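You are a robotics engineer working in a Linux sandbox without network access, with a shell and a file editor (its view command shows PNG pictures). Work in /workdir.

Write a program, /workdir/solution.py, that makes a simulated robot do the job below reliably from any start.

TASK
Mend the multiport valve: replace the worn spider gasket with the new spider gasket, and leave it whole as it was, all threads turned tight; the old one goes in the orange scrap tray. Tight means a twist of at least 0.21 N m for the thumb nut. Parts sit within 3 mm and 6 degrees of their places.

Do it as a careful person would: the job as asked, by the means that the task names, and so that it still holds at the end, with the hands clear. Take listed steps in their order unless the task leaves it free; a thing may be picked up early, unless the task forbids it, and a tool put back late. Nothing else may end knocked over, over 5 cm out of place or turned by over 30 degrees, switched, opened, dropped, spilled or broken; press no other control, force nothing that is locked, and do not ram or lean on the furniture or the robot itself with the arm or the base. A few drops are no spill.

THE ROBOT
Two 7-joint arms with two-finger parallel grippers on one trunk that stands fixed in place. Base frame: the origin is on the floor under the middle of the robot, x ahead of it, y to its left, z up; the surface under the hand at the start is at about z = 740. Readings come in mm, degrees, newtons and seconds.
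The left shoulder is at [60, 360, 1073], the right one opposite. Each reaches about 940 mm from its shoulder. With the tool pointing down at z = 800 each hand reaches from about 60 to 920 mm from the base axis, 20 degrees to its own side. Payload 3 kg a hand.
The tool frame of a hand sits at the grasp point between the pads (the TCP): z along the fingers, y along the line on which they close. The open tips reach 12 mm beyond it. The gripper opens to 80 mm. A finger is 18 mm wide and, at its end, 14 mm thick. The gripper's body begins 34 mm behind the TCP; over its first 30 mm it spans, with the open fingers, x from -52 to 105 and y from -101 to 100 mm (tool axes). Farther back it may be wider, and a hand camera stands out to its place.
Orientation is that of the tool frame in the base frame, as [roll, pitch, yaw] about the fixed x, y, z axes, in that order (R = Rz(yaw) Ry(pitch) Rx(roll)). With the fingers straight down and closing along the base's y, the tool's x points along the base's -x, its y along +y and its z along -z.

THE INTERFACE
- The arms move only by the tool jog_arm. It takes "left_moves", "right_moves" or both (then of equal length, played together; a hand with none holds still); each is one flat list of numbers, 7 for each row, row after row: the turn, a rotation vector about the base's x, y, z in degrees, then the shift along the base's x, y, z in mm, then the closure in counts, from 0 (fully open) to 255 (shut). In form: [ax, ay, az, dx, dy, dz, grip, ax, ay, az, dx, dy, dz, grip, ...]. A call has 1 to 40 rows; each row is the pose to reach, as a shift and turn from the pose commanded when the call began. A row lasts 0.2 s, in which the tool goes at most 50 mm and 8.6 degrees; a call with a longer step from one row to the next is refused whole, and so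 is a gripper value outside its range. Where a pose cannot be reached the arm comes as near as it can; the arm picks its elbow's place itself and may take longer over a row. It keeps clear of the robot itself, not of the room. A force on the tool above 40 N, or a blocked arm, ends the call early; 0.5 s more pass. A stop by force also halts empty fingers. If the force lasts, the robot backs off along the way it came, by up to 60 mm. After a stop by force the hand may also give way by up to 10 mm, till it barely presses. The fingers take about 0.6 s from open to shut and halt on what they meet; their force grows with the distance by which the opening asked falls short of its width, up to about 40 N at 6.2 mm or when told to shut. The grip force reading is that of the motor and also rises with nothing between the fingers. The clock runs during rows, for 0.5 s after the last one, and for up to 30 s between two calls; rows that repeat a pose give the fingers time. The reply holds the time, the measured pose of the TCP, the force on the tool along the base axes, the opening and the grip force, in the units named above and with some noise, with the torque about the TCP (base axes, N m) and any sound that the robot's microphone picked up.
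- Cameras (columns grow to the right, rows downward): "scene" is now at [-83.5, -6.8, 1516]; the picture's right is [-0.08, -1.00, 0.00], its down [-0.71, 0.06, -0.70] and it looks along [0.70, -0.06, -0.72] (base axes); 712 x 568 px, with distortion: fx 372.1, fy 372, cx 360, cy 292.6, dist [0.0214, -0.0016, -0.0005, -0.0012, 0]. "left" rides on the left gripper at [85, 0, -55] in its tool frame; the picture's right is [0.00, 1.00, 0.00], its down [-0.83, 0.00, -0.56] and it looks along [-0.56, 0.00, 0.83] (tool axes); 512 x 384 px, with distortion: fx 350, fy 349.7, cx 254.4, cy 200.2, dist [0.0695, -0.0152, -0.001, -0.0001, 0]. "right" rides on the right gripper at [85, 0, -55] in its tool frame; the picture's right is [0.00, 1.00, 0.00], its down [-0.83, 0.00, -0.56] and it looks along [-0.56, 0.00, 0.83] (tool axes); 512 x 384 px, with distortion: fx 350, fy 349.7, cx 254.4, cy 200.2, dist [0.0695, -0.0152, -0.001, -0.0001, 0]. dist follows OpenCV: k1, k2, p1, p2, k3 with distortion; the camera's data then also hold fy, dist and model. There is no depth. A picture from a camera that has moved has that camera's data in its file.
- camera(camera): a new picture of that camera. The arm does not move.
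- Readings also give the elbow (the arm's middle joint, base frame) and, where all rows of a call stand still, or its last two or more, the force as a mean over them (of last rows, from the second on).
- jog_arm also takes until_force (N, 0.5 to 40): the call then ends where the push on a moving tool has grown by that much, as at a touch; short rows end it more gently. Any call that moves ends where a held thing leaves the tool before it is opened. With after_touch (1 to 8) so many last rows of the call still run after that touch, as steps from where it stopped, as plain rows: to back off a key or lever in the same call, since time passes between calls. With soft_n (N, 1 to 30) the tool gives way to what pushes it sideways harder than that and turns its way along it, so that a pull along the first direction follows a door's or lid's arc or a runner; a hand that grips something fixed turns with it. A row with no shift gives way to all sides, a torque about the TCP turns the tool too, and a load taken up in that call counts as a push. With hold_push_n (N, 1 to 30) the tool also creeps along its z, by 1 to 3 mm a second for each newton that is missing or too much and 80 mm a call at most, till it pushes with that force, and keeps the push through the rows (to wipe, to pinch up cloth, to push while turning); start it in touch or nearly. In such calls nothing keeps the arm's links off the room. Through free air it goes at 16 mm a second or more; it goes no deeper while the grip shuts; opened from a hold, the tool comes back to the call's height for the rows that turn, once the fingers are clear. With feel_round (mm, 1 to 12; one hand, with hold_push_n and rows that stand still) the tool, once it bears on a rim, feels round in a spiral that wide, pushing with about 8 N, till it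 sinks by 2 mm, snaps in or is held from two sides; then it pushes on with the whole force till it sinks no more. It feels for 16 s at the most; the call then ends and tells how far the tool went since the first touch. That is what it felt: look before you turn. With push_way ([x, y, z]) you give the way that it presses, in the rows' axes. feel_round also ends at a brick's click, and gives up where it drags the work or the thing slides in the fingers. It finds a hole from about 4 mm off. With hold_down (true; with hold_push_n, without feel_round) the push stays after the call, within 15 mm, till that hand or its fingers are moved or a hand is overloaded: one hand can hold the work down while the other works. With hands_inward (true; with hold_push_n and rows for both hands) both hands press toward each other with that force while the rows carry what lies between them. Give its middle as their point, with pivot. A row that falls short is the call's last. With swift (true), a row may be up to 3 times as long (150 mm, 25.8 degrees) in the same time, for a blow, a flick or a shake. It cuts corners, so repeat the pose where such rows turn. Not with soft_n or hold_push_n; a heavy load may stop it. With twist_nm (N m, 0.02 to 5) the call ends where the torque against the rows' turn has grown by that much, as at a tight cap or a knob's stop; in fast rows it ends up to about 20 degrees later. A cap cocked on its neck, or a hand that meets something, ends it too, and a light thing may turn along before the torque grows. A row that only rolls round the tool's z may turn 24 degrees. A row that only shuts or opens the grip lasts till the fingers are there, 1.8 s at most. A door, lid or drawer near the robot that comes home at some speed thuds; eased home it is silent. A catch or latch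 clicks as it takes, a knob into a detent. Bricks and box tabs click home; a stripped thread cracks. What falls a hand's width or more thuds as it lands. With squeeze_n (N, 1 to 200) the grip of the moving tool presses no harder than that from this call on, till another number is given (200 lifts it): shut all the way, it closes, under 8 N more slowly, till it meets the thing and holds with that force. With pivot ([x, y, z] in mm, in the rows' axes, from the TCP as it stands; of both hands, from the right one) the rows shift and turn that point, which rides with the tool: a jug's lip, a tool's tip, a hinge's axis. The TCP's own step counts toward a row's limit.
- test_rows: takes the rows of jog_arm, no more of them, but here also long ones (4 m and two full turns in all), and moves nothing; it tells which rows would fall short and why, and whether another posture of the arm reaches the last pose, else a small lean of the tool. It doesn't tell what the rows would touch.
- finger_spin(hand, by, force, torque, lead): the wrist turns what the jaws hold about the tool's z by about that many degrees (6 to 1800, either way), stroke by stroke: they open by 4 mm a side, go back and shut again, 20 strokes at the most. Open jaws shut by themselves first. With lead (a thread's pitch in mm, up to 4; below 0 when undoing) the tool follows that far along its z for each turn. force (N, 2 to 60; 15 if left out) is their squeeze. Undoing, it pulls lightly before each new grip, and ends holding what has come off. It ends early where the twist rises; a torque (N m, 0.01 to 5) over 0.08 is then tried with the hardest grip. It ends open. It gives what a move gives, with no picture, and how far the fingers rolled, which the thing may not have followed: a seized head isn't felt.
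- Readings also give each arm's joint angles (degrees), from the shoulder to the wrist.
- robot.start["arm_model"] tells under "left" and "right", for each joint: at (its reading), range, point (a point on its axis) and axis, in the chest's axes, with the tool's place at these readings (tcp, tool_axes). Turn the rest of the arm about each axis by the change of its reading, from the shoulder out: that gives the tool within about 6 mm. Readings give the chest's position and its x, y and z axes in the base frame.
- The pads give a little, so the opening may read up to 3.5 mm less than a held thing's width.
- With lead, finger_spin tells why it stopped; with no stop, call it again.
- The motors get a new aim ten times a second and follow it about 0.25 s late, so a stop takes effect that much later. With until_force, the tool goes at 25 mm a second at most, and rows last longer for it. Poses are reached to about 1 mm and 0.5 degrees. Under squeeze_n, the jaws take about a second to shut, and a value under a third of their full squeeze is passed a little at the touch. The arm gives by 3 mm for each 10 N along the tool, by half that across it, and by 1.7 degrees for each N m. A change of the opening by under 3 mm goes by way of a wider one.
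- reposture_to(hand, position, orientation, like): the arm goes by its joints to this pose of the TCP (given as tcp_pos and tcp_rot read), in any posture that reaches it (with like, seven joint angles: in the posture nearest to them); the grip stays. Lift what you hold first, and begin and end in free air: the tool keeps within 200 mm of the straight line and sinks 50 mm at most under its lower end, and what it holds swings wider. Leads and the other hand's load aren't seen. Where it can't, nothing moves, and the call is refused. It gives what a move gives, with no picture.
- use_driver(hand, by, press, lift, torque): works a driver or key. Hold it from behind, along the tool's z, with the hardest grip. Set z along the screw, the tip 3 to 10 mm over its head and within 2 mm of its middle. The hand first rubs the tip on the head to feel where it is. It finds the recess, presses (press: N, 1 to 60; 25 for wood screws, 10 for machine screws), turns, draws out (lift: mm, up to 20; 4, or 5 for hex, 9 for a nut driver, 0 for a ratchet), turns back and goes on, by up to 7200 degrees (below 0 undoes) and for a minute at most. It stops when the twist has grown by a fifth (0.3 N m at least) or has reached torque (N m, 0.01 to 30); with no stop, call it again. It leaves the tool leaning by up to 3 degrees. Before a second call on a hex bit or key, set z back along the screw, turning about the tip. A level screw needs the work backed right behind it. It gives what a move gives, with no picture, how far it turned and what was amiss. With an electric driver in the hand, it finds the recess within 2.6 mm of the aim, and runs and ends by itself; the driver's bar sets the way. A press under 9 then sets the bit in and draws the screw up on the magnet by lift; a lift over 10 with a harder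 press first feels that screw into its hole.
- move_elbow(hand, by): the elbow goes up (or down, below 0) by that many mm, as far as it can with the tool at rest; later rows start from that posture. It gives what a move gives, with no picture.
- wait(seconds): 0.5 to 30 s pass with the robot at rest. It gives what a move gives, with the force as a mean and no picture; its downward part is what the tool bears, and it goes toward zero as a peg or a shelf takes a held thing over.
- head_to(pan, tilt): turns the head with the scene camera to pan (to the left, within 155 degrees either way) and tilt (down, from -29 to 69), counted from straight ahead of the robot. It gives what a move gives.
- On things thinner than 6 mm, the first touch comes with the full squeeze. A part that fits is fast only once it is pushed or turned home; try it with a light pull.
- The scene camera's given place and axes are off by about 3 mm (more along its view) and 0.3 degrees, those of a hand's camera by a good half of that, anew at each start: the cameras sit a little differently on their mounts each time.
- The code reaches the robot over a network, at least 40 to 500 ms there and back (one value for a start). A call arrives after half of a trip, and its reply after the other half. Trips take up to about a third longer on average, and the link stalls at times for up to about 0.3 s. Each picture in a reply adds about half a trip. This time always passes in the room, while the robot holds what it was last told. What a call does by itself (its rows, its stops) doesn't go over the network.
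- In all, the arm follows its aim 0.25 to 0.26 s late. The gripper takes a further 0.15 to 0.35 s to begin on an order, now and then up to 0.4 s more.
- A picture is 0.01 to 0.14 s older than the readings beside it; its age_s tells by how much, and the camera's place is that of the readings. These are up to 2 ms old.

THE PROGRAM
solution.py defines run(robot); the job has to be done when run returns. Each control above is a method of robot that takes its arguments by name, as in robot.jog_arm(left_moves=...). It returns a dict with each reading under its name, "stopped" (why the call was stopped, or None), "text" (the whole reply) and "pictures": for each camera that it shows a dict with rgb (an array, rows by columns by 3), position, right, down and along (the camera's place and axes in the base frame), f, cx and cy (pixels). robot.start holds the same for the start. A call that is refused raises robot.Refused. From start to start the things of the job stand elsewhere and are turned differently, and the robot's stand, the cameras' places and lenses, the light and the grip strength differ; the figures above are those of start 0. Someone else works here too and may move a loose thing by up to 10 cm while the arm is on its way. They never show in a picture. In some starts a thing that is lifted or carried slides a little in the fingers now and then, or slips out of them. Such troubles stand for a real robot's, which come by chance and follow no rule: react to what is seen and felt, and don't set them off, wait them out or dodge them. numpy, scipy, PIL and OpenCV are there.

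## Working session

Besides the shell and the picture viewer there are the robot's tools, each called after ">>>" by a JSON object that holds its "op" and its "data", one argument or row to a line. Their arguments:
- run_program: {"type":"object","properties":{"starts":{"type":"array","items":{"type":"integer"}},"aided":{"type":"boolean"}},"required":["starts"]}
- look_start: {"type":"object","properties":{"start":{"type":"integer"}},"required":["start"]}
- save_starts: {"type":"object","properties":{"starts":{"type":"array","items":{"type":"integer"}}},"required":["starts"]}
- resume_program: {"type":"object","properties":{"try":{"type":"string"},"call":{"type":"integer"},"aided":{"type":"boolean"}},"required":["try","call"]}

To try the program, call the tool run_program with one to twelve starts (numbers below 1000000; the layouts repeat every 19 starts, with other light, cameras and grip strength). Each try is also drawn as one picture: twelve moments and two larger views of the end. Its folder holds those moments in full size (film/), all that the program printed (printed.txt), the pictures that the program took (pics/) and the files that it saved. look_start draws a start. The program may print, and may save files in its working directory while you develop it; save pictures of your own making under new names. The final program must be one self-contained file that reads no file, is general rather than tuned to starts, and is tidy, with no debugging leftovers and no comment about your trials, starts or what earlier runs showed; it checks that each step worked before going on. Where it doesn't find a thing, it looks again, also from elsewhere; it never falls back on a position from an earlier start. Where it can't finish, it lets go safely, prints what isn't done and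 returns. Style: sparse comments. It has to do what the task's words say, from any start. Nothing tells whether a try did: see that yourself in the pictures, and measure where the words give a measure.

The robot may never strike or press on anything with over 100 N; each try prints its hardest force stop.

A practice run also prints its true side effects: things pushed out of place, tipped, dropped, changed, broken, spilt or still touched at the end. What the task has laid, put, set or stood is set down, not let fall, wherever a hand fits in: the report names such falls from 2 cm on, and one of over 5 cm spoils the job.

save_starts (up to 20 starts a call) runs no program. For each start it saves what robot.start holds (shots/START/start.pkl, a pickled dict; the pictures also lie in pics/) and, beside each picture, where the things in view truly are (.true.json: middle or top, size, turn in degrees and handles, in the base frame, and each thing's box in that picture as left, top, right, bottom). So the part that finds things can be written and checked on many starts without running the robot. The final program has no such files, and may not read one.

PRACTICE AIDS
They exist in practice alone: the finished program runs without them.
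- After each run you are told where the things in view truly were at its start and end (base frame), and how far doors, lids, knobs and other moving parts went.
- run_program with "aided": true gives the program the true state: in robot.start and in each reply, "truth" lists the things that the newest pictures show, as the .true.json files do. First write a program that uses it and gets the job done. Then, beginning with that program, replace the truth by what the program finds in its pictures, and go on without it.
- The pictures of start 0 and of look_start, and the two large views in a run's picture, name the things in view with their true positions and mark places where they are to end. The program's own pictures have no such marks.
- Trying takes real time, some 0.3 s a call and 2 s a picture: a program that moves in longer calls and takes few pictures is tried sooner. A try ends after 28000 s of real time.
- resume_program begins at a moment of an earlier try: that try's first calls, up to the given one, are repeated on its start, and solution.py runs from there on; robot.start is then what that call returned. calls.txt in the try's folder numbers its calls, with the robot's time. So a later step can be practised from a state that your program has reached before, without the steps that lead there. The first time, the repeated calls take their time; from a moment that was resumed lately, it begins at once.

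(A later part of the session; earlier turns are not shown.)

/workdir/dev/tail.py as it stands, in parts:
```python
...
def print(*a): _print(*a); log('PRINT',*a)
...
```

```bash
cd /workdir; ls runs/048_start780/pics | grep png | tr '\n' ' '; echo; ls runs/048_start782/pics | grep png | tr '\n' ' '; echo; ls runs/048_start775/pics | grep png | tr '\n' ' '; cat dev/lib2.py | head -60
```

```text
000_left.png 000_right.png 000_scene.png 005_scene.png 008_right.png 010_right.png 013_right.png 015_right.png 018_right.png 026_left.png 029_left.png 031_left.png 035_right.png 049_right.png 052_right.png 054_right.png 066_right.png 069_right.png 071_right.png 082_right.png 085_right.png 087_right.png 095_right.png 098_right.png 100_right.png 102_right.png 104_right.png 112_right.png 136_right.png 161_left.png 186_right.png 198_right.png 208_right.png 215_left.png 222_left.png 228_left.png 230_left.png 233_right.png 235_right.png 244_right.png 247_right.png 249_right.png 251_right.png 253_right.png 255_right.png 257_right.png 259_right.png 261_right.png 267_right.png 276_right.png 278_right.png 280_right.png 282_right.png 284_right.png 290_right.png 295_right.png 297_right.png 299_right.png 308_right.png 313_right.png 315_right.png 317_right.png 323_right.png 355_right.png 358_left.png 360_left.png 367_left.png 401_left.png 404_right.png 406_right.png 412_right.png 441_right.png 443_right.png 446_right.png 452_right.png 459_right.png 
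000_left.png 000_right.png 000_scene.png 005_scene.png 008_right.png 010_right.png 013_right.png 015_right.png 018_right.png 026_left.png 029_left.png 031_left.png 035_right.png 046_right.png 078_right.png 106_left.png 133_right.png 145_right.png 158_right.png 164_left.png 173_left.png 178_left.png 180_left.png 184_right.png 186_right.png 195_right.png 197_right.png 200_right.png 202_right.png 204_right.png 206_right.png 208_right.png 210_right.png 212_right.png 220_right.png 228_right.png 230_right.png 233_right.png 235_right.png 237_right.png 244_right.png 252_right.png 254_right.png 256_right.png 266_right.png 268_right.png 270_right.png 272_right.png 274_right.png 281_right.png 287_right.png 289_right.png 291_right.png 298_right.png 331_right.png 334_left.png 336_left.png 343_left.png 372_left.png 375_right.png 377_right.png 385_right.png 415_right.png 417_right.png 419_right.png 424_right.png 431_right.png 
000_left.png 000_right.png 000_scene.png 005_scene.png 008_right.png 010_right.png 013_right.png 015_right.png 018_right.png 026_left.png 029_left.png 031_left.png 035_right.png 045_right.png 102_right.png 129_left.png 154_right.png 164_right.png 174_right.png 180_left.png 189_left.png 194_left.png 196_left.png 200_right.png 202_right.png 208_right.png 215_right.png 217_right.png 219_right.png 221_right.png 224_right.png 229_right.png 236_right.png 238_right.png 241_right.png 245_right.png 247_right.png 249_right.png 251_right.png 254_right.png 256_right.png 263_right.png 272_right.png 275_right.png 277_right.png 286_right.png 289_right.png 291_right.png 293_right.png 295_right.png 302_right.png 309_right.png 311_right.png 313_right.png 319_right.png 349_right.png 352_left.png 354_left.png 361_left.png 390_left.png 393_right.png 395_right.png 403_right.png 481_right.png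 483_right.png 485_right.png 492_right.png 499_right.png exec(open('/workdir/dev/off.py').read())
import os
LAY={0:(680,-110),3:(680,-110),10:(680,-110),1:(680,-60),11:(680,-60),18:(680,-60),2:(730,-110),9:(730,-110),15:(730,-110),16:(730,-110),4:(780,-110),13:(780,-110),5:(780,40),6:(680,40),17:(680,40),7:(730,40),8:(680,-10),12:(780,-60),14:(680,-160)}
EYE=None
def pic(f):
    d=json.load(open(f[:-4]+'.json')); d['rgb']=cv2.imread(f)[...,::-1].copy(); return d
def eye():
    T=pose_at((85,0,-55)); a=np.array([-0.5592,0,0.829]); r=np.array([0,1.,0]); T[:3,:3]=np.array([r,np.cross(a,r),a]).T; return T
class Run:
    def __init__(s,name):
        s.name=name; s.dir=f'/workdir/runs/{name}'; s.files=sorted(glob.glob(s.dir+'/pics/*.png'),key=lambda f:int(os.path.basename(f).split('_')[0]))
        s.valve=pose_at((*LAY[int(name.split('start')[1])%19],740)); s.mount={k:np.zeros(6) for k in ('left','right','scene')}
        c=s.dir+'/cal.pkl'
        if os.path.exists(c): s.valve,s.mount=pickle.load(open(c,'rb')); return
        near,far=('left','right') if s.valve[1,3]>0 else ('right','left')
        hand=[f for f in s.files[3:] if 'scene' not in f]
        s.valve,_=fit([s.view(f) for f in hand[:5]],VALVE,s.valve,(5,5,.1,.01,.01,3),mounts=[s.mount[near]])
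        if far in hand[5]: fit([s.view(f) for f in hand[5:8] if far in f],VALVE,s.valve,(.01,)*6,mounts=[s.mount[far]])
        pickle.dump((s.valve,s.mount),open(c,'wb'))
    def file(s,n): return next(f for f in s.files if int(os.path.basename(f).split('_')[0])==n)
    def view(s,f,jaws=80):
        if isinstance(f,int): f=s.file(f)
        p=pic(f); k=f.split('_')[-1][:-4]
        return View(p,s.mount[k],None if k=='scene' else camera_pose(p)@inv(eye()),jaws)
def draw(view,items,scale=2):
    im=cv2.resize(view.rgb.clip(0,255).astype(np.uint8)[...,::-1],None,fx=scale,fy=scale,interpolation=cv2.INTER_CUBIC).copy()
    for model,pose,col in items:
        for _,_,uv,_ in trace(model,pose,view.camera[:3,3],view.project):
            for u in uv: cv2.circle(im,tuple(((u+.5)*scale-.5).round().astype(int).tolist()),1,col,-1)
    return im
def sheet(ims,cols,out='/workdir/dev/m.png'):
    ims=list(ims)
    while len(ims)%cols: ims.append(np.zeros_like(ims[0]))
    cv2.imwrite(out,np.vstack([np.hstack(ims[i:i+cols]) for i in range(0,len(ims),cols)]))
```

```bash
cd /workdir; python3 - <<'E'
import cv2,numpy as np,glob
rows=[]
for s,ns in (('780',(276,295,313,459)),('782',(228,252,287,431)),('775',(215,272,309,499))):
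    r=[]
    for n in ns:
        f=glob.glob(f'runs/048_start{s}/pics/{n:03d}_*.png')[0]
        im=cv2.imread(f); cv2.putText(im,f'{s} {n}',(5,20),0,0.7,(0,255,0),2); r.append(im)
    rows.append(np.hstack(r))
cv2.imwrite('dev/m.png',np.vstack(rows))
E
echo ok
```

```text
ok
```

View /workdir/dev/m.png

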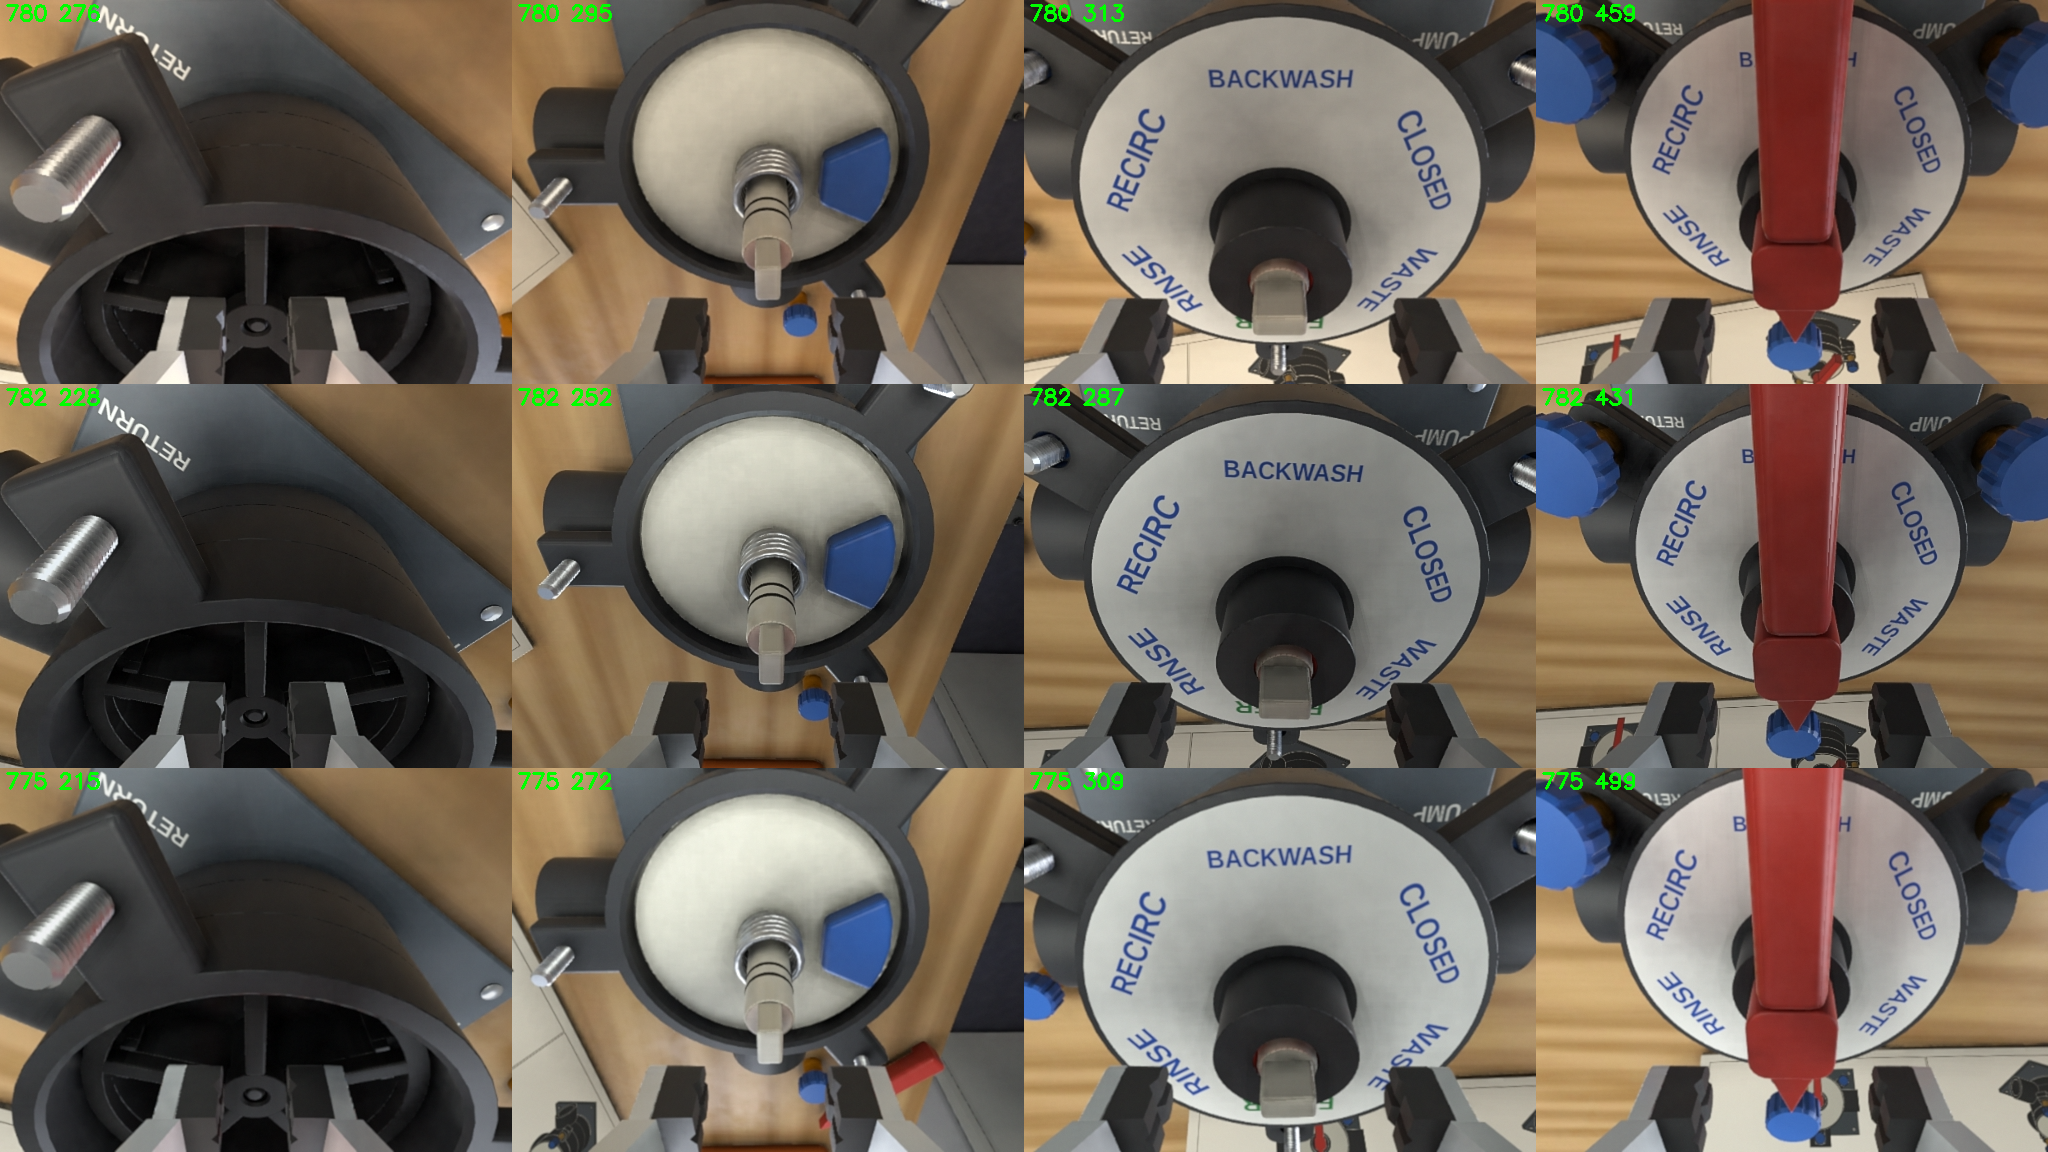

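>>> {"op": "run_program", "data": {
  "starts": [784,785,786,787,788,789,790,791,792,793,794,795]
}}

```text
start 784: the program ran to its end; ended at 984 s after 312 calls; force stops 0; side effects: none; picture: runs/049_start784/film.png
truly, at the start (base frame, mm): new spider gasket middle [797.0, -276.0, 763.0], turned -82.0 degrees; valve cover middle [797.0, 40.0, 851.0], turned -90.0 degrees; valve handle middle [744.0, 40.0, 887.0], turned -90.0 degrees; thumb nut middle [872.0, 40.0, 853.0], turned -90.0 degrees; thumb nut middle [727.0, 115.0, 853.0], turned -90.0 degrees; thumb nut middle [727.0, -36.0, 853.0], turned -90.0 degrees; scrap top [800.0, 440.0, 744.0], turned -90.0 degrees
truly, at the end (base frame, mm): new spider gasket middle [797.0, -276.0, 763.0], turned -82.0 degrees; valve rotor middle [780.0, 40.0, 849.0], turned -90.0 degrees; coil spring middle [780.0, 40.0, 831.0], turned -90.0 degrees; valve cover middle [766.0, -480.0, 763.0], turned -90.0 degrees; valve handle middle [744.0, 281.0, 752.0], turned -90.0 degrees; thumb nut middle [680.0, 209.0, 757.0], turned 41.0 degrees; thumb nut middle [730.0, 739.0, 757.0], turned -153.0 degrees; thumb nut middle [730.0, -131.0, 757.0], turned 138.0 degrees; scrap top [800.0, 440.0, 744.0], turned -90.0 degrees
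Trouble: the handle has slipped out.
Trouble: the thumb nut 2 has not come down where it should.
Trouble: there is no room for the rotor.
Trouble: there is no room for the rotor.
Trouble: there is no room for the rotor.
Trouble: there is no room for the rotor.
Trouble: there is no room for the rotor.
Trouble: there is no room for the rotor.
Trouble: there is no room for the rotor.
Trouble: there is no room for the rotor.
Stopped: the trouble keeps coming back. Not done: take off the rotor, scrap the worn gasket, put on the new gasket, put on the rotor, put on the cover, put on the thumb nut 3, put on the thumb nut 2, put on the thumb nut 1, put on the handle.

start 785: the program ran to its end; ended at 951 s after 331 calls; force stops 0; side effects: none; picture: runs/049_start785/film.png
truly, at the start (base frame, mm): new spider gasket middle [837.0, -289.0, 763.0], turned -104.0 degrees; valve cover middle [696.0, 40.0, 851.0], turned -90.0 degrees; valve handle middle [644.0, 40.0, 887.0], turned -90.0 degrees; thumb nut middle [772.0, 40.0, 853.0], turned -90.0 degrees; thumb nut middle [627.0, 115.0, 853.0], turned -90.0 degrees; thumb nut middle [627.0, -35.0, 853.0], turned -90.0 degrees; scrap top [700.0, 440.0, 744.0], turned -90.0 degrees
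truly, at the end (base frame, mm): valve cover middle [695.0, 41.0, 851.0], turned -90.0 degrees; valve handle middle [643.0, 40.0, 888.0], turned -90.0 degrees; thumb nut middle [772.0, 40.0, 853.0], turned 114.0 degrees; thumb nut middle [627.0, 115.0, 853.0], turned 100.0 degrees; thumb nut middle [627.0, -35.0, 853.0], turned 107.0 degrees; worn spider gasket middle [702.0, 440.0, 747.0], turned -18.0 degrees; scrap top [700.0, 440.0, 744.0], turned -90.0 degrees

start 786: the program ran to its end; ended at 1127 s after 405 calls; force stops 0; side effects: none; picture: runs/049_start786/film.png
truly, at the start (base frame, mm): new spider gasket middle [688.0, -323.0, 763.0], turned -115.0 degrees; valve cover middle [747.0, 40.0, 851.0], turned -90.0 degrees; valve handle middle [694.0, 40.0, 887.0], turned -90.0 degrees; thumb nut middle [822.0, 40.0, 853.0], turned -90.0 degrees; thumb nut middle [677.0, 115.0, 853.0], turned -90.0 degrees; thumb nut middle [677.0, -36.0, 853.0], turned -90.0 degrees; scrap top [750.0, 440.0, 744.0], turned -90.0 degrees
truly, at the end (base frame, mm): valve cover middle [746.0, 39.0, 851.0], turned -90.0 degrees; valve handle middle [693.0, 40.0, 888.0], turned -90.0 degrees; thumb nut middle [822.0, 40.0, 853.0], turned -6.0 degrees; thumb nut middle [677.0, 115.0, 853.0], turned 178.0 degrees; thumb nut middle [677.0, -36.0, 853.0], turned 109.0 degrees; worn spider gasket middle [750.0, 440.0, 747.0], turned -18.0 degrees; scrap top [750.0, 440.0, 744.0], turned -90.0 degrees
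Trouble: the thumb nut 2 is no longer where it was.

start 787: the program ran to its end; ended at 1194 s after 392 calls; force stops 1, the hardest at 42 N; side effects: none; picture: runs/049_start787/film.png
truly, at the start (base frame, mm): new spider gasket middle [737.0, -301.0, 763.0], turned -76.0 degrees; valve cover middle [696.0, -10.0, 851.0], turned -90.0 degrees; valve handle middle [644.0, -10.0, 887.0], turned -90.0 degrees; thumb nut middle [772.0, -10.0, 853.0], turned -90.0 degrees; thumb nut middle [627.0, 65.0, 853.0], turned -90.0 degrees; thumb nut middle [627.0, -86.0, 853.0], turned -90.0 degrees; scrap top [700.0, 390.0, 744.0], turned -90.0 degrees
truly, at the end (base frame, mm): valve cover middle [696.0, -10.0, 851.0], turned -89.0 degrees; valve handle middle [644.0, -10.0, 888.0], turned -90.0 degrees; thumb nut middle [772.0, -10.0, 853.0], turned 113.0 degrees; thumb nut middle [627.0, 65.0, 853.0], turned 110.0 degrees; thumb nut middle [627.0, -86.0, 853.0], turned 100.0 degrees; worn spider gasket middle [700.0, 389.0, 747.0], turned -18.0 degrees; scrap top [700.0, 390.0, 744.0], turned -90.0 degrees
Trouble: the handle does not go home.

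start 788: the program ran to its end; ended at 1002 s after 330 calls; force stops 0; side effects: none; picture: runs/049_start788/film.png
truly, at the start (base frame, mm): new spider gasket middle [811.0, -410.0, 763.0], turned -78.0 degrees; valve cover middle [746.0, -110.0, 851.0], turned -90.0 degrees; valve handle middle [694.0, -110.0, 887.0], turned -90.0 degrees; thumb nut middle [822.0, -110.0, 853.0], turned -90.0 degrees; thumb nut middle [677.0, -35.0, 853.0], turned -90.0 degrees; thumb nut middle [677.0, -186.0, 853.0], turned -90.0 degrees; scrap top [750.0, 290.0, 744.0], turned -90.0 degrees
truly, at the end (base frame, mm): valve cover middle [747.0, -110.0, 851.0], turned -90.0 degrees; valve handle middle [694.0, -111.0, 888.0], turned -90.0 degrees; thumb nut middle [822.0, -110.0, 853.0], turned 92.0 degrees; thumb nut middle [677.0, -35.0, 853.0], turned 112.0 degrees; thumb nut middle [677.0, -186.0, 853.0], turned 104.0 degrees; worn spider gasket middle [751.0, 291.0, 747.0], turned -90.0 degrees; scrap top [750.0, 290.0, 744.0], turned -90.0 degrees

start 789: the program ran to its end; ended at 921 s after 335 calls; force stops 0; side effects: none; picture: runs/049_start789/film.png
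truly, at the start (base frame, mm): new spider gasket middle [743.0, -555.0, 763.0], turned -77.0 degrees; valve cover middle [696.0, -110.0, 851.0], turned -90.0 degrees; valve handle middle [644.0, -110.0, 887.0], turned -90.0 degrees; thumb nut middle [772.0, -110.0, 853.0], turned -90.0 degrees; thumb nut middle [627.0, -35.0, 853.0], turned -90.0 degrees; thumb nut middle [627.0, -186.0, 853.0], turned -90.0 degrees; scrap top [700.0, 290.0, 744.0], turned -90.0 degrees
truly, at the end (base frame, mm): valve cover middle [697.0, -110.0, 851.0], turned -90.0 degrees; valve handle middle [644.0, -111.0, 888.0], turned -90.0 degrees; thumb nut middle [772.0, -110.0, 853.0], turned 99.0 degrees; thumb nut middle [627.0, -35.0, 853.0], turned 101.0 degrees; thumb nut middle [627.0, -186.0, 853.0], turned 102.0 degrees; worn spider gasket middle [703.0, 290.0, 747.0], turned -90.0 degrees; scrap top [700.0, 290.0, 744.0], turned -90.0 degrees

start 790: the program ran to its end; ended at 968 s after 347 calls; force stops 0; side effects: none; picture: runs/049_start790/film.png
truly, at the start (base frame, mm): new spider gasket middle [767.0, -448.0, 763.0], turned -60.0 degrees; valve cover middle [696.0, -60.0, 851.0], turned -90.0 degrees; valve handle middle [644.0, -60.0, 887.0], turned -90.0 degrees; thumb nut middle [772.0, -60.0, 853.0], turned -90.0 degrees; thumb nut middle [627.0, 15.0, 853.0], turned -90.0 degrees; thumb nut middle [627.0, -136.0, 853.0], turned -90.0 degrees; scrap top [700.0, 340.0, 744.0], turned -90.0 degrees; orange scrap tray middle [700.0, 340.0, 752.0], turned -90.0 degrees
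truly, at the end (base frame, mm): valve rotor middle [681.0, -61.0, 849.0], turned -90.0 degrees; valve cover middle [698.0, -60.0, 851.0], turned -90.0 degrees; valve handle middle [645.0, -61.0, 888.0], turned -90.0 degrees; thumb nut middle [772.0, -60.0, 853.0], turned 109.0 degrees; thumb nut middle [627.0, 15.0, 853.0], turned 118.0 degrees; thumb nut middle [627.0, -136.0, 853.0], turned 126.0 degrees; worn spider gasket middle [700.0, 341.0, 747.0], turned -90.0 degrees; scrap top [701.0, 341.0, 744.0], turned -90.0 degrees

start 791: the program ran to its end; ended at 1408 s after 484 calls; force stops 0; side effects: none; picture: runs/049_start791/film.png
truly, at the start (base frame, mm): new spider gasket middle [783.0, -326.0, 763.0], turned -80.0 degrees; valve cover middle [796.0, -60.0, 851.0], turned -90.0 degrees; valve handle middle [744.0, -60.0, 887.0], turned -90.0 degrees; thumb nut middle [872.0, -60.0, 853.0], turned -90.0 degrees; thumb nut middle [727.0, 15.0, 853.0], turned -90.0 degrees; thumb nut middle [727.0, -136.0, 853.0], turned -90.0 degrees; scrap top [800.0, 340.0, 744.0], turned -90.0 degrees; gasket board middle [782.0, -326.0, 750.0], turned -80.0 degrees
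truly, at the end (base frame, mm): valve cover middle [797.0, -60.0, 851.0], turned -89.0 degrees; valve handle middle [744.0, -60.0, 888.0], turned -90.0 degrees; thumb nut middle [872.0, -60.0, 853.0], turned -14.0 degrees; thumb nut middle [727.0, 15.0, 853.0], turned 111.0 degrees; thumb nut middle [727.0, -136.0, 853.0], turned 104.0 degrees; worn spider gasket middle [800.0, 339.0, 747.0], turned -90.0 degrees; scrap top [801.0, 340.0, 744.0], turned -90.0 degrees
Trouble: the thumb nut 1 has slipped out.
Trouble: the fingers have missed the thumb nut 1.
Trouble: the fingers have missed the thumb nut 1.
Trouble: the fingers have missed the thumb nut 1.

start 792: the program ran to its end; ended at 1218 s after 449 calls; force stops 0; side effects: none; picture: runs/049_start792/film.png
truly, at the start (base frame, mm): new spider gasket middle [837.0, -473.0, 763.0], turned -122.0 degrees; valve cover middle [796.0, -110.0, 851.0], turned -90.0 degrees; valve handle middle [744.0, -110.0, 887.0], turned -90.0 degrees; thumb nut middle [872.0, -110.0, 853.0], turned -90.0 degrees; thumb nut middle [727.0, -35.0, 853.0], turned -90.0 degrees; thumb nut middle [727.0, -185.0, 853.0], turned -90.0 degrees; scrap top [800.0, 290.0, 744.0], turned -90.0 degrees; orange scrap tray middle [800.0, 290.0, 752.0], turned -90.0 degrees
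truly, at the end (base frame, mm): valve cover middle [796.0, -110.0, 851.0], turned -90.0 degrees; valve handle middle [744.0, -110.0, 888.0], turned -90.0 degrees; thumb nut middle [872.0, -110.0, 853.0], turned 20.0 degrees; thumb nut middle [727.0, -35.0, 853.0], turned 106.0 degrees; thumb nut middle [727.0, -185.0, 853.0], turned 103.0 degrees; worn spider gasket middle [801.0, 289.0, 747.0], turned -90.0 degrees; scrap top [801.0, 291.0, 744.0], turned -90.0 degrees
Trouble: the new gasket has slipped out.
Trouble: the new gasket has slipped out.

start 793: the program ran to its end; ended at 1271 s after 427 calls; force stops 0; side effects: none; picture: runs/049_start793/film.png
truly, at the start (base frame, mm): new spider gasket middle [781.0, -551.0, 763.0], turned -54.0 degrees; valve cover middle [696.0, -160.0, 851.0], turned -90.0 degrees; valve handle middle [644.0, -160.0, 887.0], turned -90.0 degrees; thumb nut middle [772.0, -160.0, 853.0], turned -90.0 degrees; thumb nut middle [627.0, -85.0, 853.0], turned -90.0 degrees; thumb nut middle [627.0, -235.0, 853.0], turned -90.0 degrees; scrap top [700.0, 240.0, 744.0], turned -90.0 degrees; orange scrap tray middle [700.0, 240.0, 752.0], turned -90.0 degrees
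truly, at the end (base frame, mm): valve cover middle [697.0, -161.0, 851.0], turned -90.0 degrees; valve handle middle [643.0, -161.0, 888.0], turned -90.0 degrees; thumb nut middle [772.0, -160.0, 853.0], turned 104.0 degrees; thumb nut middle [627.0, -85.0, 853.0], turned -104.0 degrees; thumb nut middle [627.0, -235.0, 853.0], turned 96.0 degrees; worn spider gasket middle [698.0, 240.0, 747.0], turned -90.0 degrees; scrap top [700.0, 240.0, 744.0], turned -90.0 degrees
Trouble: the thumb nut 2 has slipped out.
Trouble: the fingers have landed on something at the thumb nut 2.
Trouble: the new gasket has slipped out.

start 794: the program ran to its end; ended at 1047 s after 378 calls; force stops 0; side effects: none; picture: runs/049_start794/film.png
truly, at the start (base frame, mm): new spider gasket middle [761.0, -419.0, 763.0], turned -96.0 degrees; valve cover middle [746.0, -110.0, 851.0], turned -90.0 degrees; valve handle middle [694.0, -110.0, 887.0], turned -90.0 degrees; thumb nut middle [822.0, -110.0, 853.0], turned -90.0 degrees; thumb nut middle [677.0, -35.0, 853.0], turned -90.0 degrees; thumb nut middle [677.0, -185.0, 853.0], turned -90.0 degrees; scrap top [750.0, 290.0, 744.0], turned -90.0 degrees
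truly, at the end (base frame, mm): valve cover middle [747.0, -111.0, 851.0], turned -90.0 degrees; valve handle middle [693.0, -111.0, 888.0], turned -90.0 degrees; thumb nut middle [822.0, -110.0, 853.0], turned 129.0 degrees; thumb nut middle [677.0, -35.0, 853.0], turned 106.0 degrees; thumb nut middle [677.0, -185.0, 853.0], turned 102.0 degrees; worn spider gasket middle [749.0, 289.0, 747.0], turned -90.0 degrees; scrap top [750.0, 290.0, 744.0], turned -90.0 degrees
Trouble: the cover has slipped out.
Trouble: the new gasket has slipped out.

start 795: the program ran to its end; ended at 1151 s after 432 calls; force stops 0; side effects: none; picture: runs/049_start795/film.png
truly, at the start (base frame, mm): new spider gasket middle [778.0, -493.0, 763.0], turned -72.0 degrees; valve cover middle [746.0, -110.0, 851.0], turned -90.0 degrees; valve handle middle [694.0, -110.0, 887.0], turned -90.0 degrees; thumb nut middle [822.0, -110.0, 853.0], turned -90.0 degrees; thumb nut middle [677.0, -35.0, 853.0], turned -90.0 degrees; thumb nut middle [677.0, -186.0, 853.0], turned -90.0 degrees; scrap top [750.0, 290.0, 744.0], turned -90.0 degrees
truly, at the end (base frame, mm): valve cover middle [747.0, -111.0, 851.0], turned -90.0 degrees; valve handle middle [694.0, -112.0, 888.0], turned -90.0 degrees; thumb nut middle [822.0, -110.0, 853.0], turned 113.0 degrees; thumb nut middle [677.0, -35.0, 853.0], turned 158.0 degrees; thumb nut middle [677.0, -186.0, 853.0], turned 105.0 degrees; worn spider gasket middle [748.0, 293.0, 747.0], turned -90.0 degrees; scrap top [750.0, 290.0, 744.0], turned -90.0 degrees
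Trouble: the thumb nut 2 has slipped out.
Trouble: the thumb nut 2 is no longer where it was.
```

View /workdir/runs/049_start784/film.png

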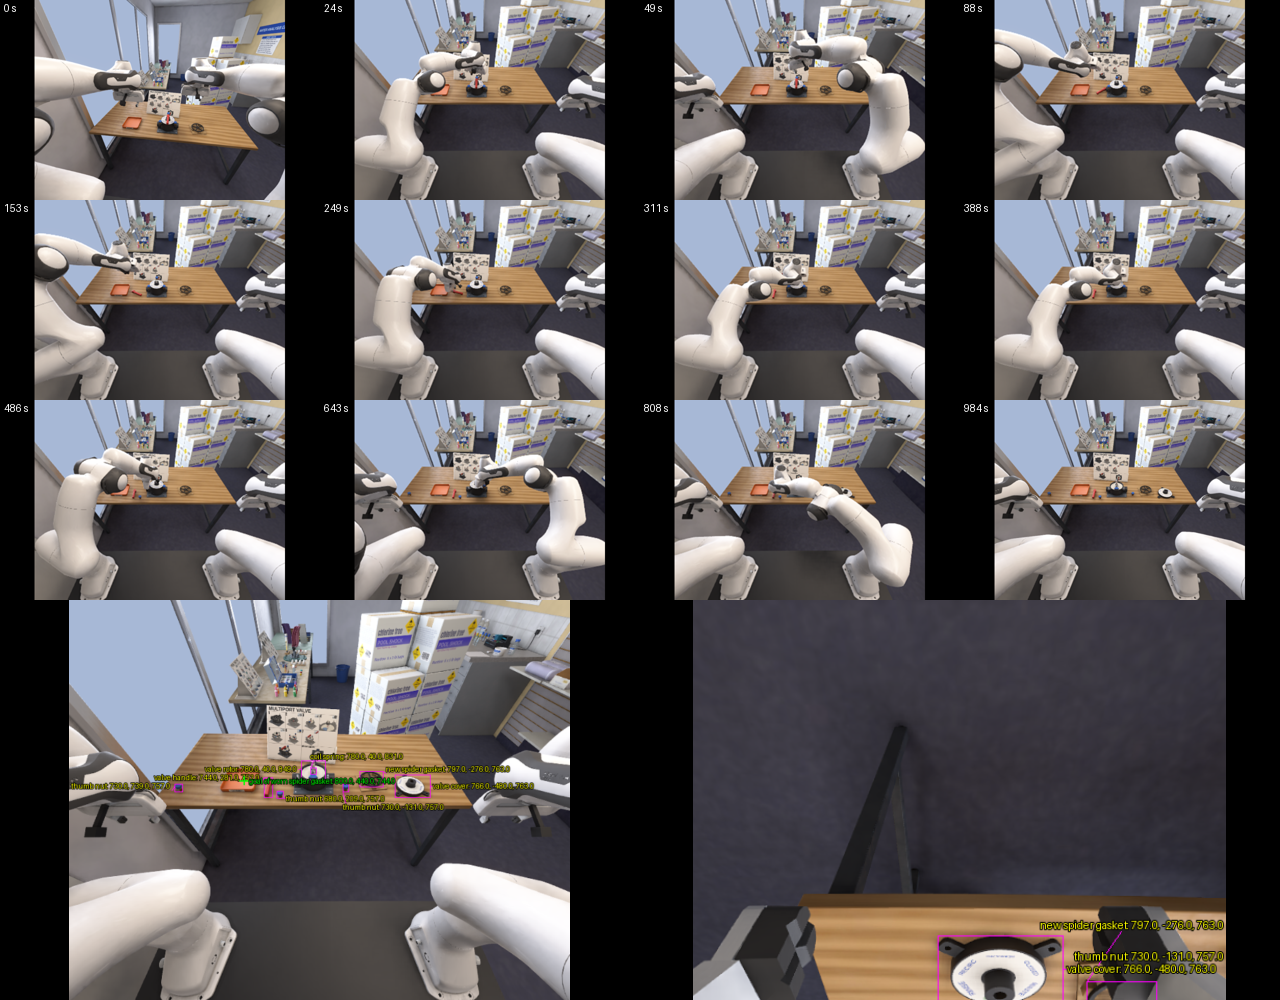

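```bash
cd /workdir; ls runs/049_start784/pics | grep png | tr '\n' ' '; python3 - <<'E'
for s in ('784','787'):
    L=[l.split() for l in open(f'runs/049_start{s}/calls.txt')]
    t=0;out=[]
    for l in L:
        out.append(f"{l[0]}:{float(l[1])-t:.1f}{'' if l[3]=='jog_arm' else l[3][0].upper()}"+(' '.join(l[4:]))); t=float(l[1])
    print('\n',s,' '.join(out if s=='784' else out[300:]))
E
ls runs/049_start787/pics | grep png | tail -22| tr '\n' ' '; cat dev/off.py; ls dev
```

```text
000_left.png 000_right.png 000_scene.png 005_scene.png 008_left.png 010_left.png 013_left.png 015_left.png 018_left.png 026_right.png 029_right.png 031_right.png 034_right.png 048_left.png 051_left.png 069_left.png 072_left.png 074_left.png 083_left.png 086_left.png 088_left.png 090_left.png 093_left.png 099_left.png 161_left.png 183_left.png 198_left.png 200_left.png 202_left.png 204_left.png 207_left.png 212_left.png 235_right.png 245_right.png 253_right.png 256_right.png 258_right.png 260_right.png 262_right.png 268_left.png 271_left.png 273_left.png 275_left.png 277_left.png 283_right.png 285_right.png 288_right.png 290_right.png 292_right.png 298_left.png 300_left.png 302_left.png 304_left.png 306_left.png 313_right.png 315_right.png 317_right.png 319_right.png 321_right.png 329_left.png 331_left.png 333_left.png 335_left.png 337_left.png 345_right.png 347_right.png 349_right.png 351_right.png 353_right.png 
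 784 1:2.6 2:3.6 3:1.2H 4:0.1C 5:6.2 6:0.1C 7:2.5 8:0.1C 9:7.8 10:0.0C 11:3.4 12:0.1C 13:3.4 14:0.0C 15:3.3 16:2.7 17:0.7 18:5.1 19:4.5 20:0.0C 21:2.0 22:0.1C 23:2.0 24:0.0C 25:3.8 26:0.1C 27:4.6 28:5.4 29:2.4 30:1.8 31:1.6 32:4.7 33:1.2 34:1.2 35:9.2 36:0.1C 37:28.9 38:0.1C 39:0.4T 40:3.5 41:0.9 42:1.0 43:2.5 44:1.9 45:1.6 46:3.1T 47:6.6 48:3.5 49:1.4 50:1.4 51:9.0 52:1.4 53:0.0C 54:28.2 55:0.0C 56:2.0 57:0.1C 58:0.3T 59:3.6 60:1.0 61:2.4 62:3.7 63:1.4 64:7.8 65:0.1C 66:27.9 67:0.0C 68:2.0 69:0.0C 70:9.1 71:0.0C 72:4.7 73:0.1C 74:1.0 75:2.1 76:1.4 77:1.4 78:3.6 79:0.0C 80:2.9 81:1.3 82:1.4 83:11.3 84:1.8 85:0.9 86:1.0 87:2.4 88:1.7 89:3.2 90:3.6 91:3.6 92:3.5 93:3.5 94:3.6 95:3.5 96:3.4 97:3.6 98:3.5 99:3.7 100:3.7 101:3.8 102:3.6 103:3.6 104:3.6 105:3.8 106:3.4 107:3.8 108:3.6 109:3.9 110:3.5 111:4.3 112:3.8 113:3.7 114:3.4 115:3.4 116:3.5 117:3.4 118:3.7 119:3.4 120:3.6 121:3.5 122:3.7 123:3.4 124:3.5 125:3.4 126:3.5 127:2.4 128:2.1 129:1.2 130:6.6 131:0.1C 132:2.7 133:1.6 134:1.4 135:8.1 136:2.3 137:1.4 138:6.6 139:7.5 140:7.4 141:7.4 142:7.4 143:7.3 144:7.6 145:7.5 146:3.8 147:1.4 148:1.1 149:7.2 150:0.1C 151:1.6 152:0.8T 153:2.8 154:2.4 155:0.8T 156:3.8 157:2.4 158:1.2T 159:4.0 160:2.3 161:1.4 162:1.1 163:7.7 164:0.0C 165:8.0 166:0.1C 167:2.1 168:0.1C 169:2.8 170:0.1C 171:2.9 172:0.1C 173:2.2 174:1.5 175:1.4 176:3.6 177:0.0C 178:3.0 179:1.3 180:1.4 181:4.7 182:5.4 183:1.0 184:2.2 185:1.3 186:6.0 187:7.6 188:7.3 189:7.6 190:7.6 191:7.1 192:7.4 193:7.6 194:3.7 195:1.4 196:1.1 197:5.3 198:0.0C 199:2.9 200:1.3 201:1.4 202:4.7 203:2.1 204:1.9 205:3.0 206:7.8 207:0.0C 208:2.9 209:1.4 210:1.1 211:1.6 212:1.2 213:8.8 214:1.9 215:0.1C 216:13.4 217:0.0C 218:2.8 219:0.1C 220:2.1 221:0.1C 222:2.7 223:0.1C 224:1.4 225:1.2 226:3.6 227:9.4 228:1.7 229:0.1C 230:13.4 231:0.0C 232:3.6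 233:0.0C 234:2.0 235:0.0C 236:2.9 237:0.0C 238:1.4 239:1.2 240:4.4 241:8.8 242:2.3 243:0.1C 244:13.4 245:0.1C 246:2.8 247:0.0C 248:2.2 249:0.1C 250:2.6 251:0.1C 252:1.4 253:1.2 254:3.6 255:8.6 256:1.8 257:0.1C 258:13.1 259:0.1C 260:2.8 261:0.0C 262:2.0 263:0.0C 264:2.7 265:0.0C 266:1.5 267:1.1 268:4.5 269:8.6 270:2.4 271:0.0C 272:13.6 273:0.1C 274:2.8 275:0.0C 276:2.2 277:0.1C 278:2.6 279:0.1C 280:1.4 281:1.2 282:3.6 283:2.6 284:4.3R 285:8.7 286:0.0C 287:13.6 288:0.1C 289:2.8 290:0.0C 291:2.0 292:0.1C 293:2.7 294:0.0C 295:1.5 296:1.1 297:4.5 298:3.6 299:3.4R 300:8.2 301:0.1C 302:13.7 303:0.1C 304:2.8 305:0.0C 306:2.2 307:0.1C 308:2.6 309:0.1C 310:1.4 311:1.2 312:3.6

 787 301:4.4 302:3.7 303:5.2 304:3.4 305:5.3 306:3.5 307:5.1 308:3.4 309:5.2 310:3.5 311:5.1 312:3.4 313:6.1 314:5.8 315:5.8 316:2.7 317:2.8 318:1.6 319:1.7 320:1.7 321:0.3C 322:6.1 323:0.3C 324:3.9 325:0.3C 326:1.4 327:1.3 328:2.5 329:2.1 330:1.6 331:8.9 332:1.9 333:0.3C 334:1.9 335:1.3 336:1.2 337:1.7 338:5.3 339:1.5 340:7.5 341:1.6 342:1.9 343:0.3C 344:2.2 345:1.2 346:1.5 347:5.8 348:1.5 349:7.4 350:1.6 351:1.8 352:0.4C 353:2.1 354:1.3 355:1.2 356:1.8 357:6.5 358:1.4 359:5.0 360:1.6 361:1.6T 362:9.1 363:3.3 364:1.5 365:1.5 366:8.3 367:0.4C 368:16.6 369:0.3C 370:1.9 371:0.3C 372:3.7 373:0.3C 374:1.4 375:1.3 376:2.5 377:2.1 378:1.6 379:8.8 380:0.3C 381:2.3 382:1.3 383:1.3 384:1.7 385:6.0 386:1.3 387:1.7 388:1.6 389:0.3C 390:1.9 391:1.5 392:5.1
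246_right.png 252_right.png 287_right.png 290_left.png 292_left.png 299_left.png 327_left.png 330_right.png 334_right.png 341_right.png 371_right.png 373_right.png 375_right.png 384_right.png 394_right.png 404_right.png 419_right.png 422_right.png 424_right.png 426_right.png 433_right.png 442_right.png import sys,pickle,glob,json,time,io
import numpy as np
np.set_printoptions(precision=1,suppress=True,linewidth=200)
for f in sorted(glob.glob('/workdir/src/*.py')): exec(compile(open(f).read(),f,'exec'))
def load(run,call):
    job=Job.__new__(Job); job.robot=None
    class U(pickle.Unpickler):
        def persistent_load(s,k): return None if k=='robot' else globals()[k[1:]]
    job.__dict__.update(U(open(f'/workdir/runs/{run}/state{call}.pkl','rb')).load()); return job
def show(T): return f'{T[:3,3]} yaw {yaw_of(T):.1f} tilt {tilt_of(T):.1f} axis {T[:3,2].round(2).tolist()}'
def posed(p,axis,yaw=0):
    axis=np.array(axis,float); axis/=np.linalg.norm(axis); v=np.cross(UP,axis); a=np.degrees(np.arccos(axis[2]))
    v=v/np.linalg.norm(v)*a if np.linalg.norm(v)>1e-9 else np.array([a,0,0.])
    return nudge([*p,*v])@pose_at(0,yaw)
def trial(job,part,depth=0):
    for arm in job.nearest(part,part.pose[:3,3]):
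        t=time.time(); o=sorted(job.pickups(arm,part),key=lambda o:-o[0])
        print(' '*depth,arm.side,len(o),'pickups',round(time.time()-t,1),'s')
        if o: break
    else: return
    for m,T,j,g in o[:3]: print(' '*depth,'   ',round(m),arm.aim(T),'tip',round(lean_of(g)))
    _,T,_,part.grip=o[0]; arm.p,arm.yaw,arm.lean=arm.aim(raised(T,30)); arm.load=part
    t=time.time(); o=sorted(job.setdowns(arm,part),key=lambda o:-o[0]); print(' '*depth,len(o),'setdowns',round(time.time()-t,1),'s')
    for m,T in o[:2]: print(' '*depth,'   ',round(m),arm.aim(T),show(T@inv(part.grip)))
    arm.load=None
    if o:
        part.pose=o[0][1]@inv(part.grip)
        return tilt_of(part.pose)
build.sh
e1.py
e2.py
e3.py
e4.py
e5.py
e6.py
e7.py
e8.py
e9.py
ed.py
ev.sh
ev2.sh
geo.py
lib0.py
lib1.py
lib2.py
m.png
m2.png
m3.png
mock.py
mont.py
off.py
proxy.py
resume.sh
roll.sh
t.py
tail.py
v1.py
v2.py
v3.py
v4.py
v5.py
v6.py
v7.py
v8.py
v9.py
w1.py
w10.py
w11.py
w12.py
w13.py
w14.py
w15.py
w2.py
w20.py
w21.py
w22.py
w23.py
w24.py
w25.py
w26.py
w27.py
w28.py
w29.py
w3.py
w30.py
w31.py
w32.py
w33.py
w34.py
w35.py
w36.py
w37.py
w4.py
w40.py
w41.py
w42.py
w43.py
w44.py
w45.py
w46.py
w47.py
w48.py
w49.py
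w5.py
w50.py
w51.py
w52.py
w53.py
w54.py
w55.py
w56.py
w57.py
w58.py
w59.py
w6.py
w7.py
w8.py
w9.py
x.py
x1.py
x10.py
x2.py
x3.py
x4.py
x5.py
x6.py
x7.py
x8.py
x9.py
```

```bash
cd /workdir; python3 - <<'E'
import cv2,numpy as np,glob
rows=[]
for s,ns in (('784',(161,183,202,212)),('787',(384,394,404,433))):
    r=[]
    for n in ns:
        f=glob.glob(f'runs/049_start{s}/pics/{n:03d}_*.png')[0]
        im=cv2.imread(f); cv2.putText(im,f'{s} {n}',(5,20),0,0.7,(0,255,0),2); r.append(im)
    rows.append(np.hstack(r))
cv2.imwrite('dev/m.png',np.vstack(rows))
E
echo ok; cat dev/mock.py | head -80
```

```text
ok
# geometry-only dry run: real scene picture, ideal arms, no contacts
import sys,pickle,glob,json,time
import numpy as np
np.set_printoptions(precision=1,suppress=True,linewidth=200)
for f in sorted(glob.glob('/workdir/src/*.py')): exec(compile(open(f).read(),f,'exec'))
real_search,real_fit=search,fit
class Fake:
    class Refused(Exception): pass
    def __init__(s,n):
        s.start=pickle.load(open(f'/workdir/shots/{n}/start.pkl','rb')); s.r=dict(s.start); s.t=0; s.calls=0; s.pics=0; s.width=0; s.spun=0; s.minspare=99
        s.home=[sorted(glob.glob(d+'/pics/*scene.png'))[1] for d in sorted(glob.glob('/workdir/runs/02[678]_start*'))+glob.glob('/workdir/runs/01[6-8]_start*')+glob.glob('/workdir/runs/02[1-5]_start*') if int(d.split('start')[-1])%19==n and len(glob.glob(d+'/pics/*scene.png'))>1][0]
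        s.truth={o['name']:o for o in json.load(open(glob.glob(f'/workdir/shots/{n}/pics/*scene.true.json')[0]))['things']}
    def head_to(s,**k): pass
    def camera(s,camera):
        s.pics+=1; p=dict(s.start['pictures'][camera])
        if camera=='scene' and s.home: p=json.load(open(s.home.replace('.png','.json'))); p['rgb']=cv2.imread(s.home)[:,:,::-1].copy()
        if camera!='scene':
            a=getattr(job,camera); C=a.tool@a.eye; p.update(position=C[:3,3],right=C[:3,0],down=C[:3,1],along=C[:3,2])
        return {'pictures':{camera:p}}
    def jog_arm(s,**k):
        side='left' if 'left_moves' in k else 'right'; a=getattr(job,side); rows=np.array(k[side+'_moves']).reshape(-1,7); assert len(rows)<=40
        T0=a.tool; last=T0; stopped=None; s.calls+=1; s.t+=.7+.2*len(rows)
        for r in rows:
            T=np.eye(4); T[:3,:3]=Rotation.from_rotvec(r[:3],degrees=True).as_matrix()@T0[:3,:3]; T[:3,3]=T0[:3,3]+r[3:6]
            v=Rotation.from_matrix((inv(last)@T)[:3,:3]).as_rotvec(degrees=True); m=3 if k.get('swift') else 1
            assert np.linalg.norm(T[:3,3]-last[:3,3])<=50*m and (np.linalg.norm(v)<=8.6*m or (flat(v)<.01 and abs(v[2])<=24)),(v,k.keys())
            if a.spare(T)<-3: s.minspare=min(s.minspare,a.spare(T))
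            if 'twist_nm' in k:
                if s.spun>2100: stopped='twist'; T=last; break
                s.spun+=np.linalg.norm(v)
            last=T
        if k.get('until_force')==4: T[2,3]+=8; stopped='force'
        if k.get('until_force')==3.5: T[2,3]+=10; stopped='force'
        if k.get('until_force')==5 and a.load: T[2,3]+=5; stopped='force'; s.spun=0
        s.r=dict(s.r); s.r[side+'_moment']=[0,0,.4]
        s.r=dict(s.r); s.r[side+'_tcp_pos']=T[:3,3]; s.r[side+'_tcp_rot']=Rotation.from_matrix(T[:3,:3]).as_euler('xyz',degrees=True)
        w=80*(1-rows[-1,6]/255); s.r[side+'_grip_width']=w if w>1 else s.width
        j=list(s.r[side+'_joint angles']); j[6]=a.sign*(a.aim(T)[1]-a.bearing(T[:3,3])); s.r[side+'_joint angles']=j
        s.r['stopped']=stopped; s.r['text']=''
        return s.r
def search(view,model,guesses,radius,cell=1.5,count=1):
    if view.tool is None: return real_search(view,model,guesses,radius,cell,count)
    if model is VALVE: c=robot.truth['valve cover']['centre']; return [(pose_at([round(c[0]-16,-1),c[1],740]),1)]
    return [(guesses[0],1)]
def fit(views,model,pose,*a,**k):
    return real_fit(views,model,pose,*a,**k) if views[0].tool is None else (pose,.9)
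class J(Job):
    def spot(s,view,thing,guess): return guess
    def take(s,part): robot.width=part.width; Job.take(s,part)
    def find(s,part): pass
    def tour(s,arm,pose,stops):
        r=Job.tour(s,arm,pose,stops); tours.append(len(r)); return r
    def choose_grip(s,part):
        Job.choose_grip(s,part); arm=part.arm; p,y,l=arm.aim(part.pose@part.grip)
        if VERB: print('   grip',part.name,arm.side,p,round(y),round(l),round(arm.spare(part.pose@part.grip)))
        if abs(l)>4: spots.append(f'<{part.name[:5]} {l:.0f}>')
    def swing(s,arm,p,lean):
        r=Job.swing(s,arm,p,lean)
        if abs(lean)>4: spots.append(f'swing {r[1]-r[0]:.0f}')
        return r
    def vacancy(s,part):
        t=time.time(); r=Job.vacancy(s,part)
        if r is None: return r
        parked.append(placed(part.posts,r)); spots.append(f'{part.name[:2]}{part.name[-1]}{part.arm.side[0].upper()}{tuple(int(v) for v in (r[:2,3]-s.valve[:2,3]).round())}'.replace(' ','')); s.tv=max(getattr(s,'tv',0),time.time()-t); return r
VERB=len(sys.argv)==2
import cv2
ims=[]
for n in map(int,sys.argv[1:]):
    robot=Fake(n); job=J(robot); spots=[]; parked=[]; tours=[]
    try: job.work()
    except Impasse as m: print('FAIL',m)
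    print(n,job.valve[:2,3],job.handle.arm.side,'t',round(robot.t),'minspare',round(robot.minspare),'plan s',round(getattr(job,'tv',0),1),' '.join(spots),flush=True)
    sc=.6; im=top2(robot,job,sc) if 0 else None
    if robot.home:
        v=View(robot.camera('scene')['pictures']['scene'],job.scene_mount); V=job.valve[:3,3]
        g=lambda n,h:(h-(np.arange(int(n*sc))+.5)/sc)
        Y,X=np.meshgrid(g(1700,850),g(500,270)); P=np.c_[X.ravel(),Y.ravel(),0*X.ravel()]+V
        uv=v.project(P).reshape(X.shape+(2,)).astype(np.float32); im=cv2.remap(v.rgb[:,:,::-1].astype(np.uint8),uv[...,0],uv[...,1],1)
        im[(job.room(P[:,:2])<3).reshape(X.shape)]//=2
        px=lambda x,y:(int((850-y+V[1])*sc),int((270-x+V[0])*sc))
```

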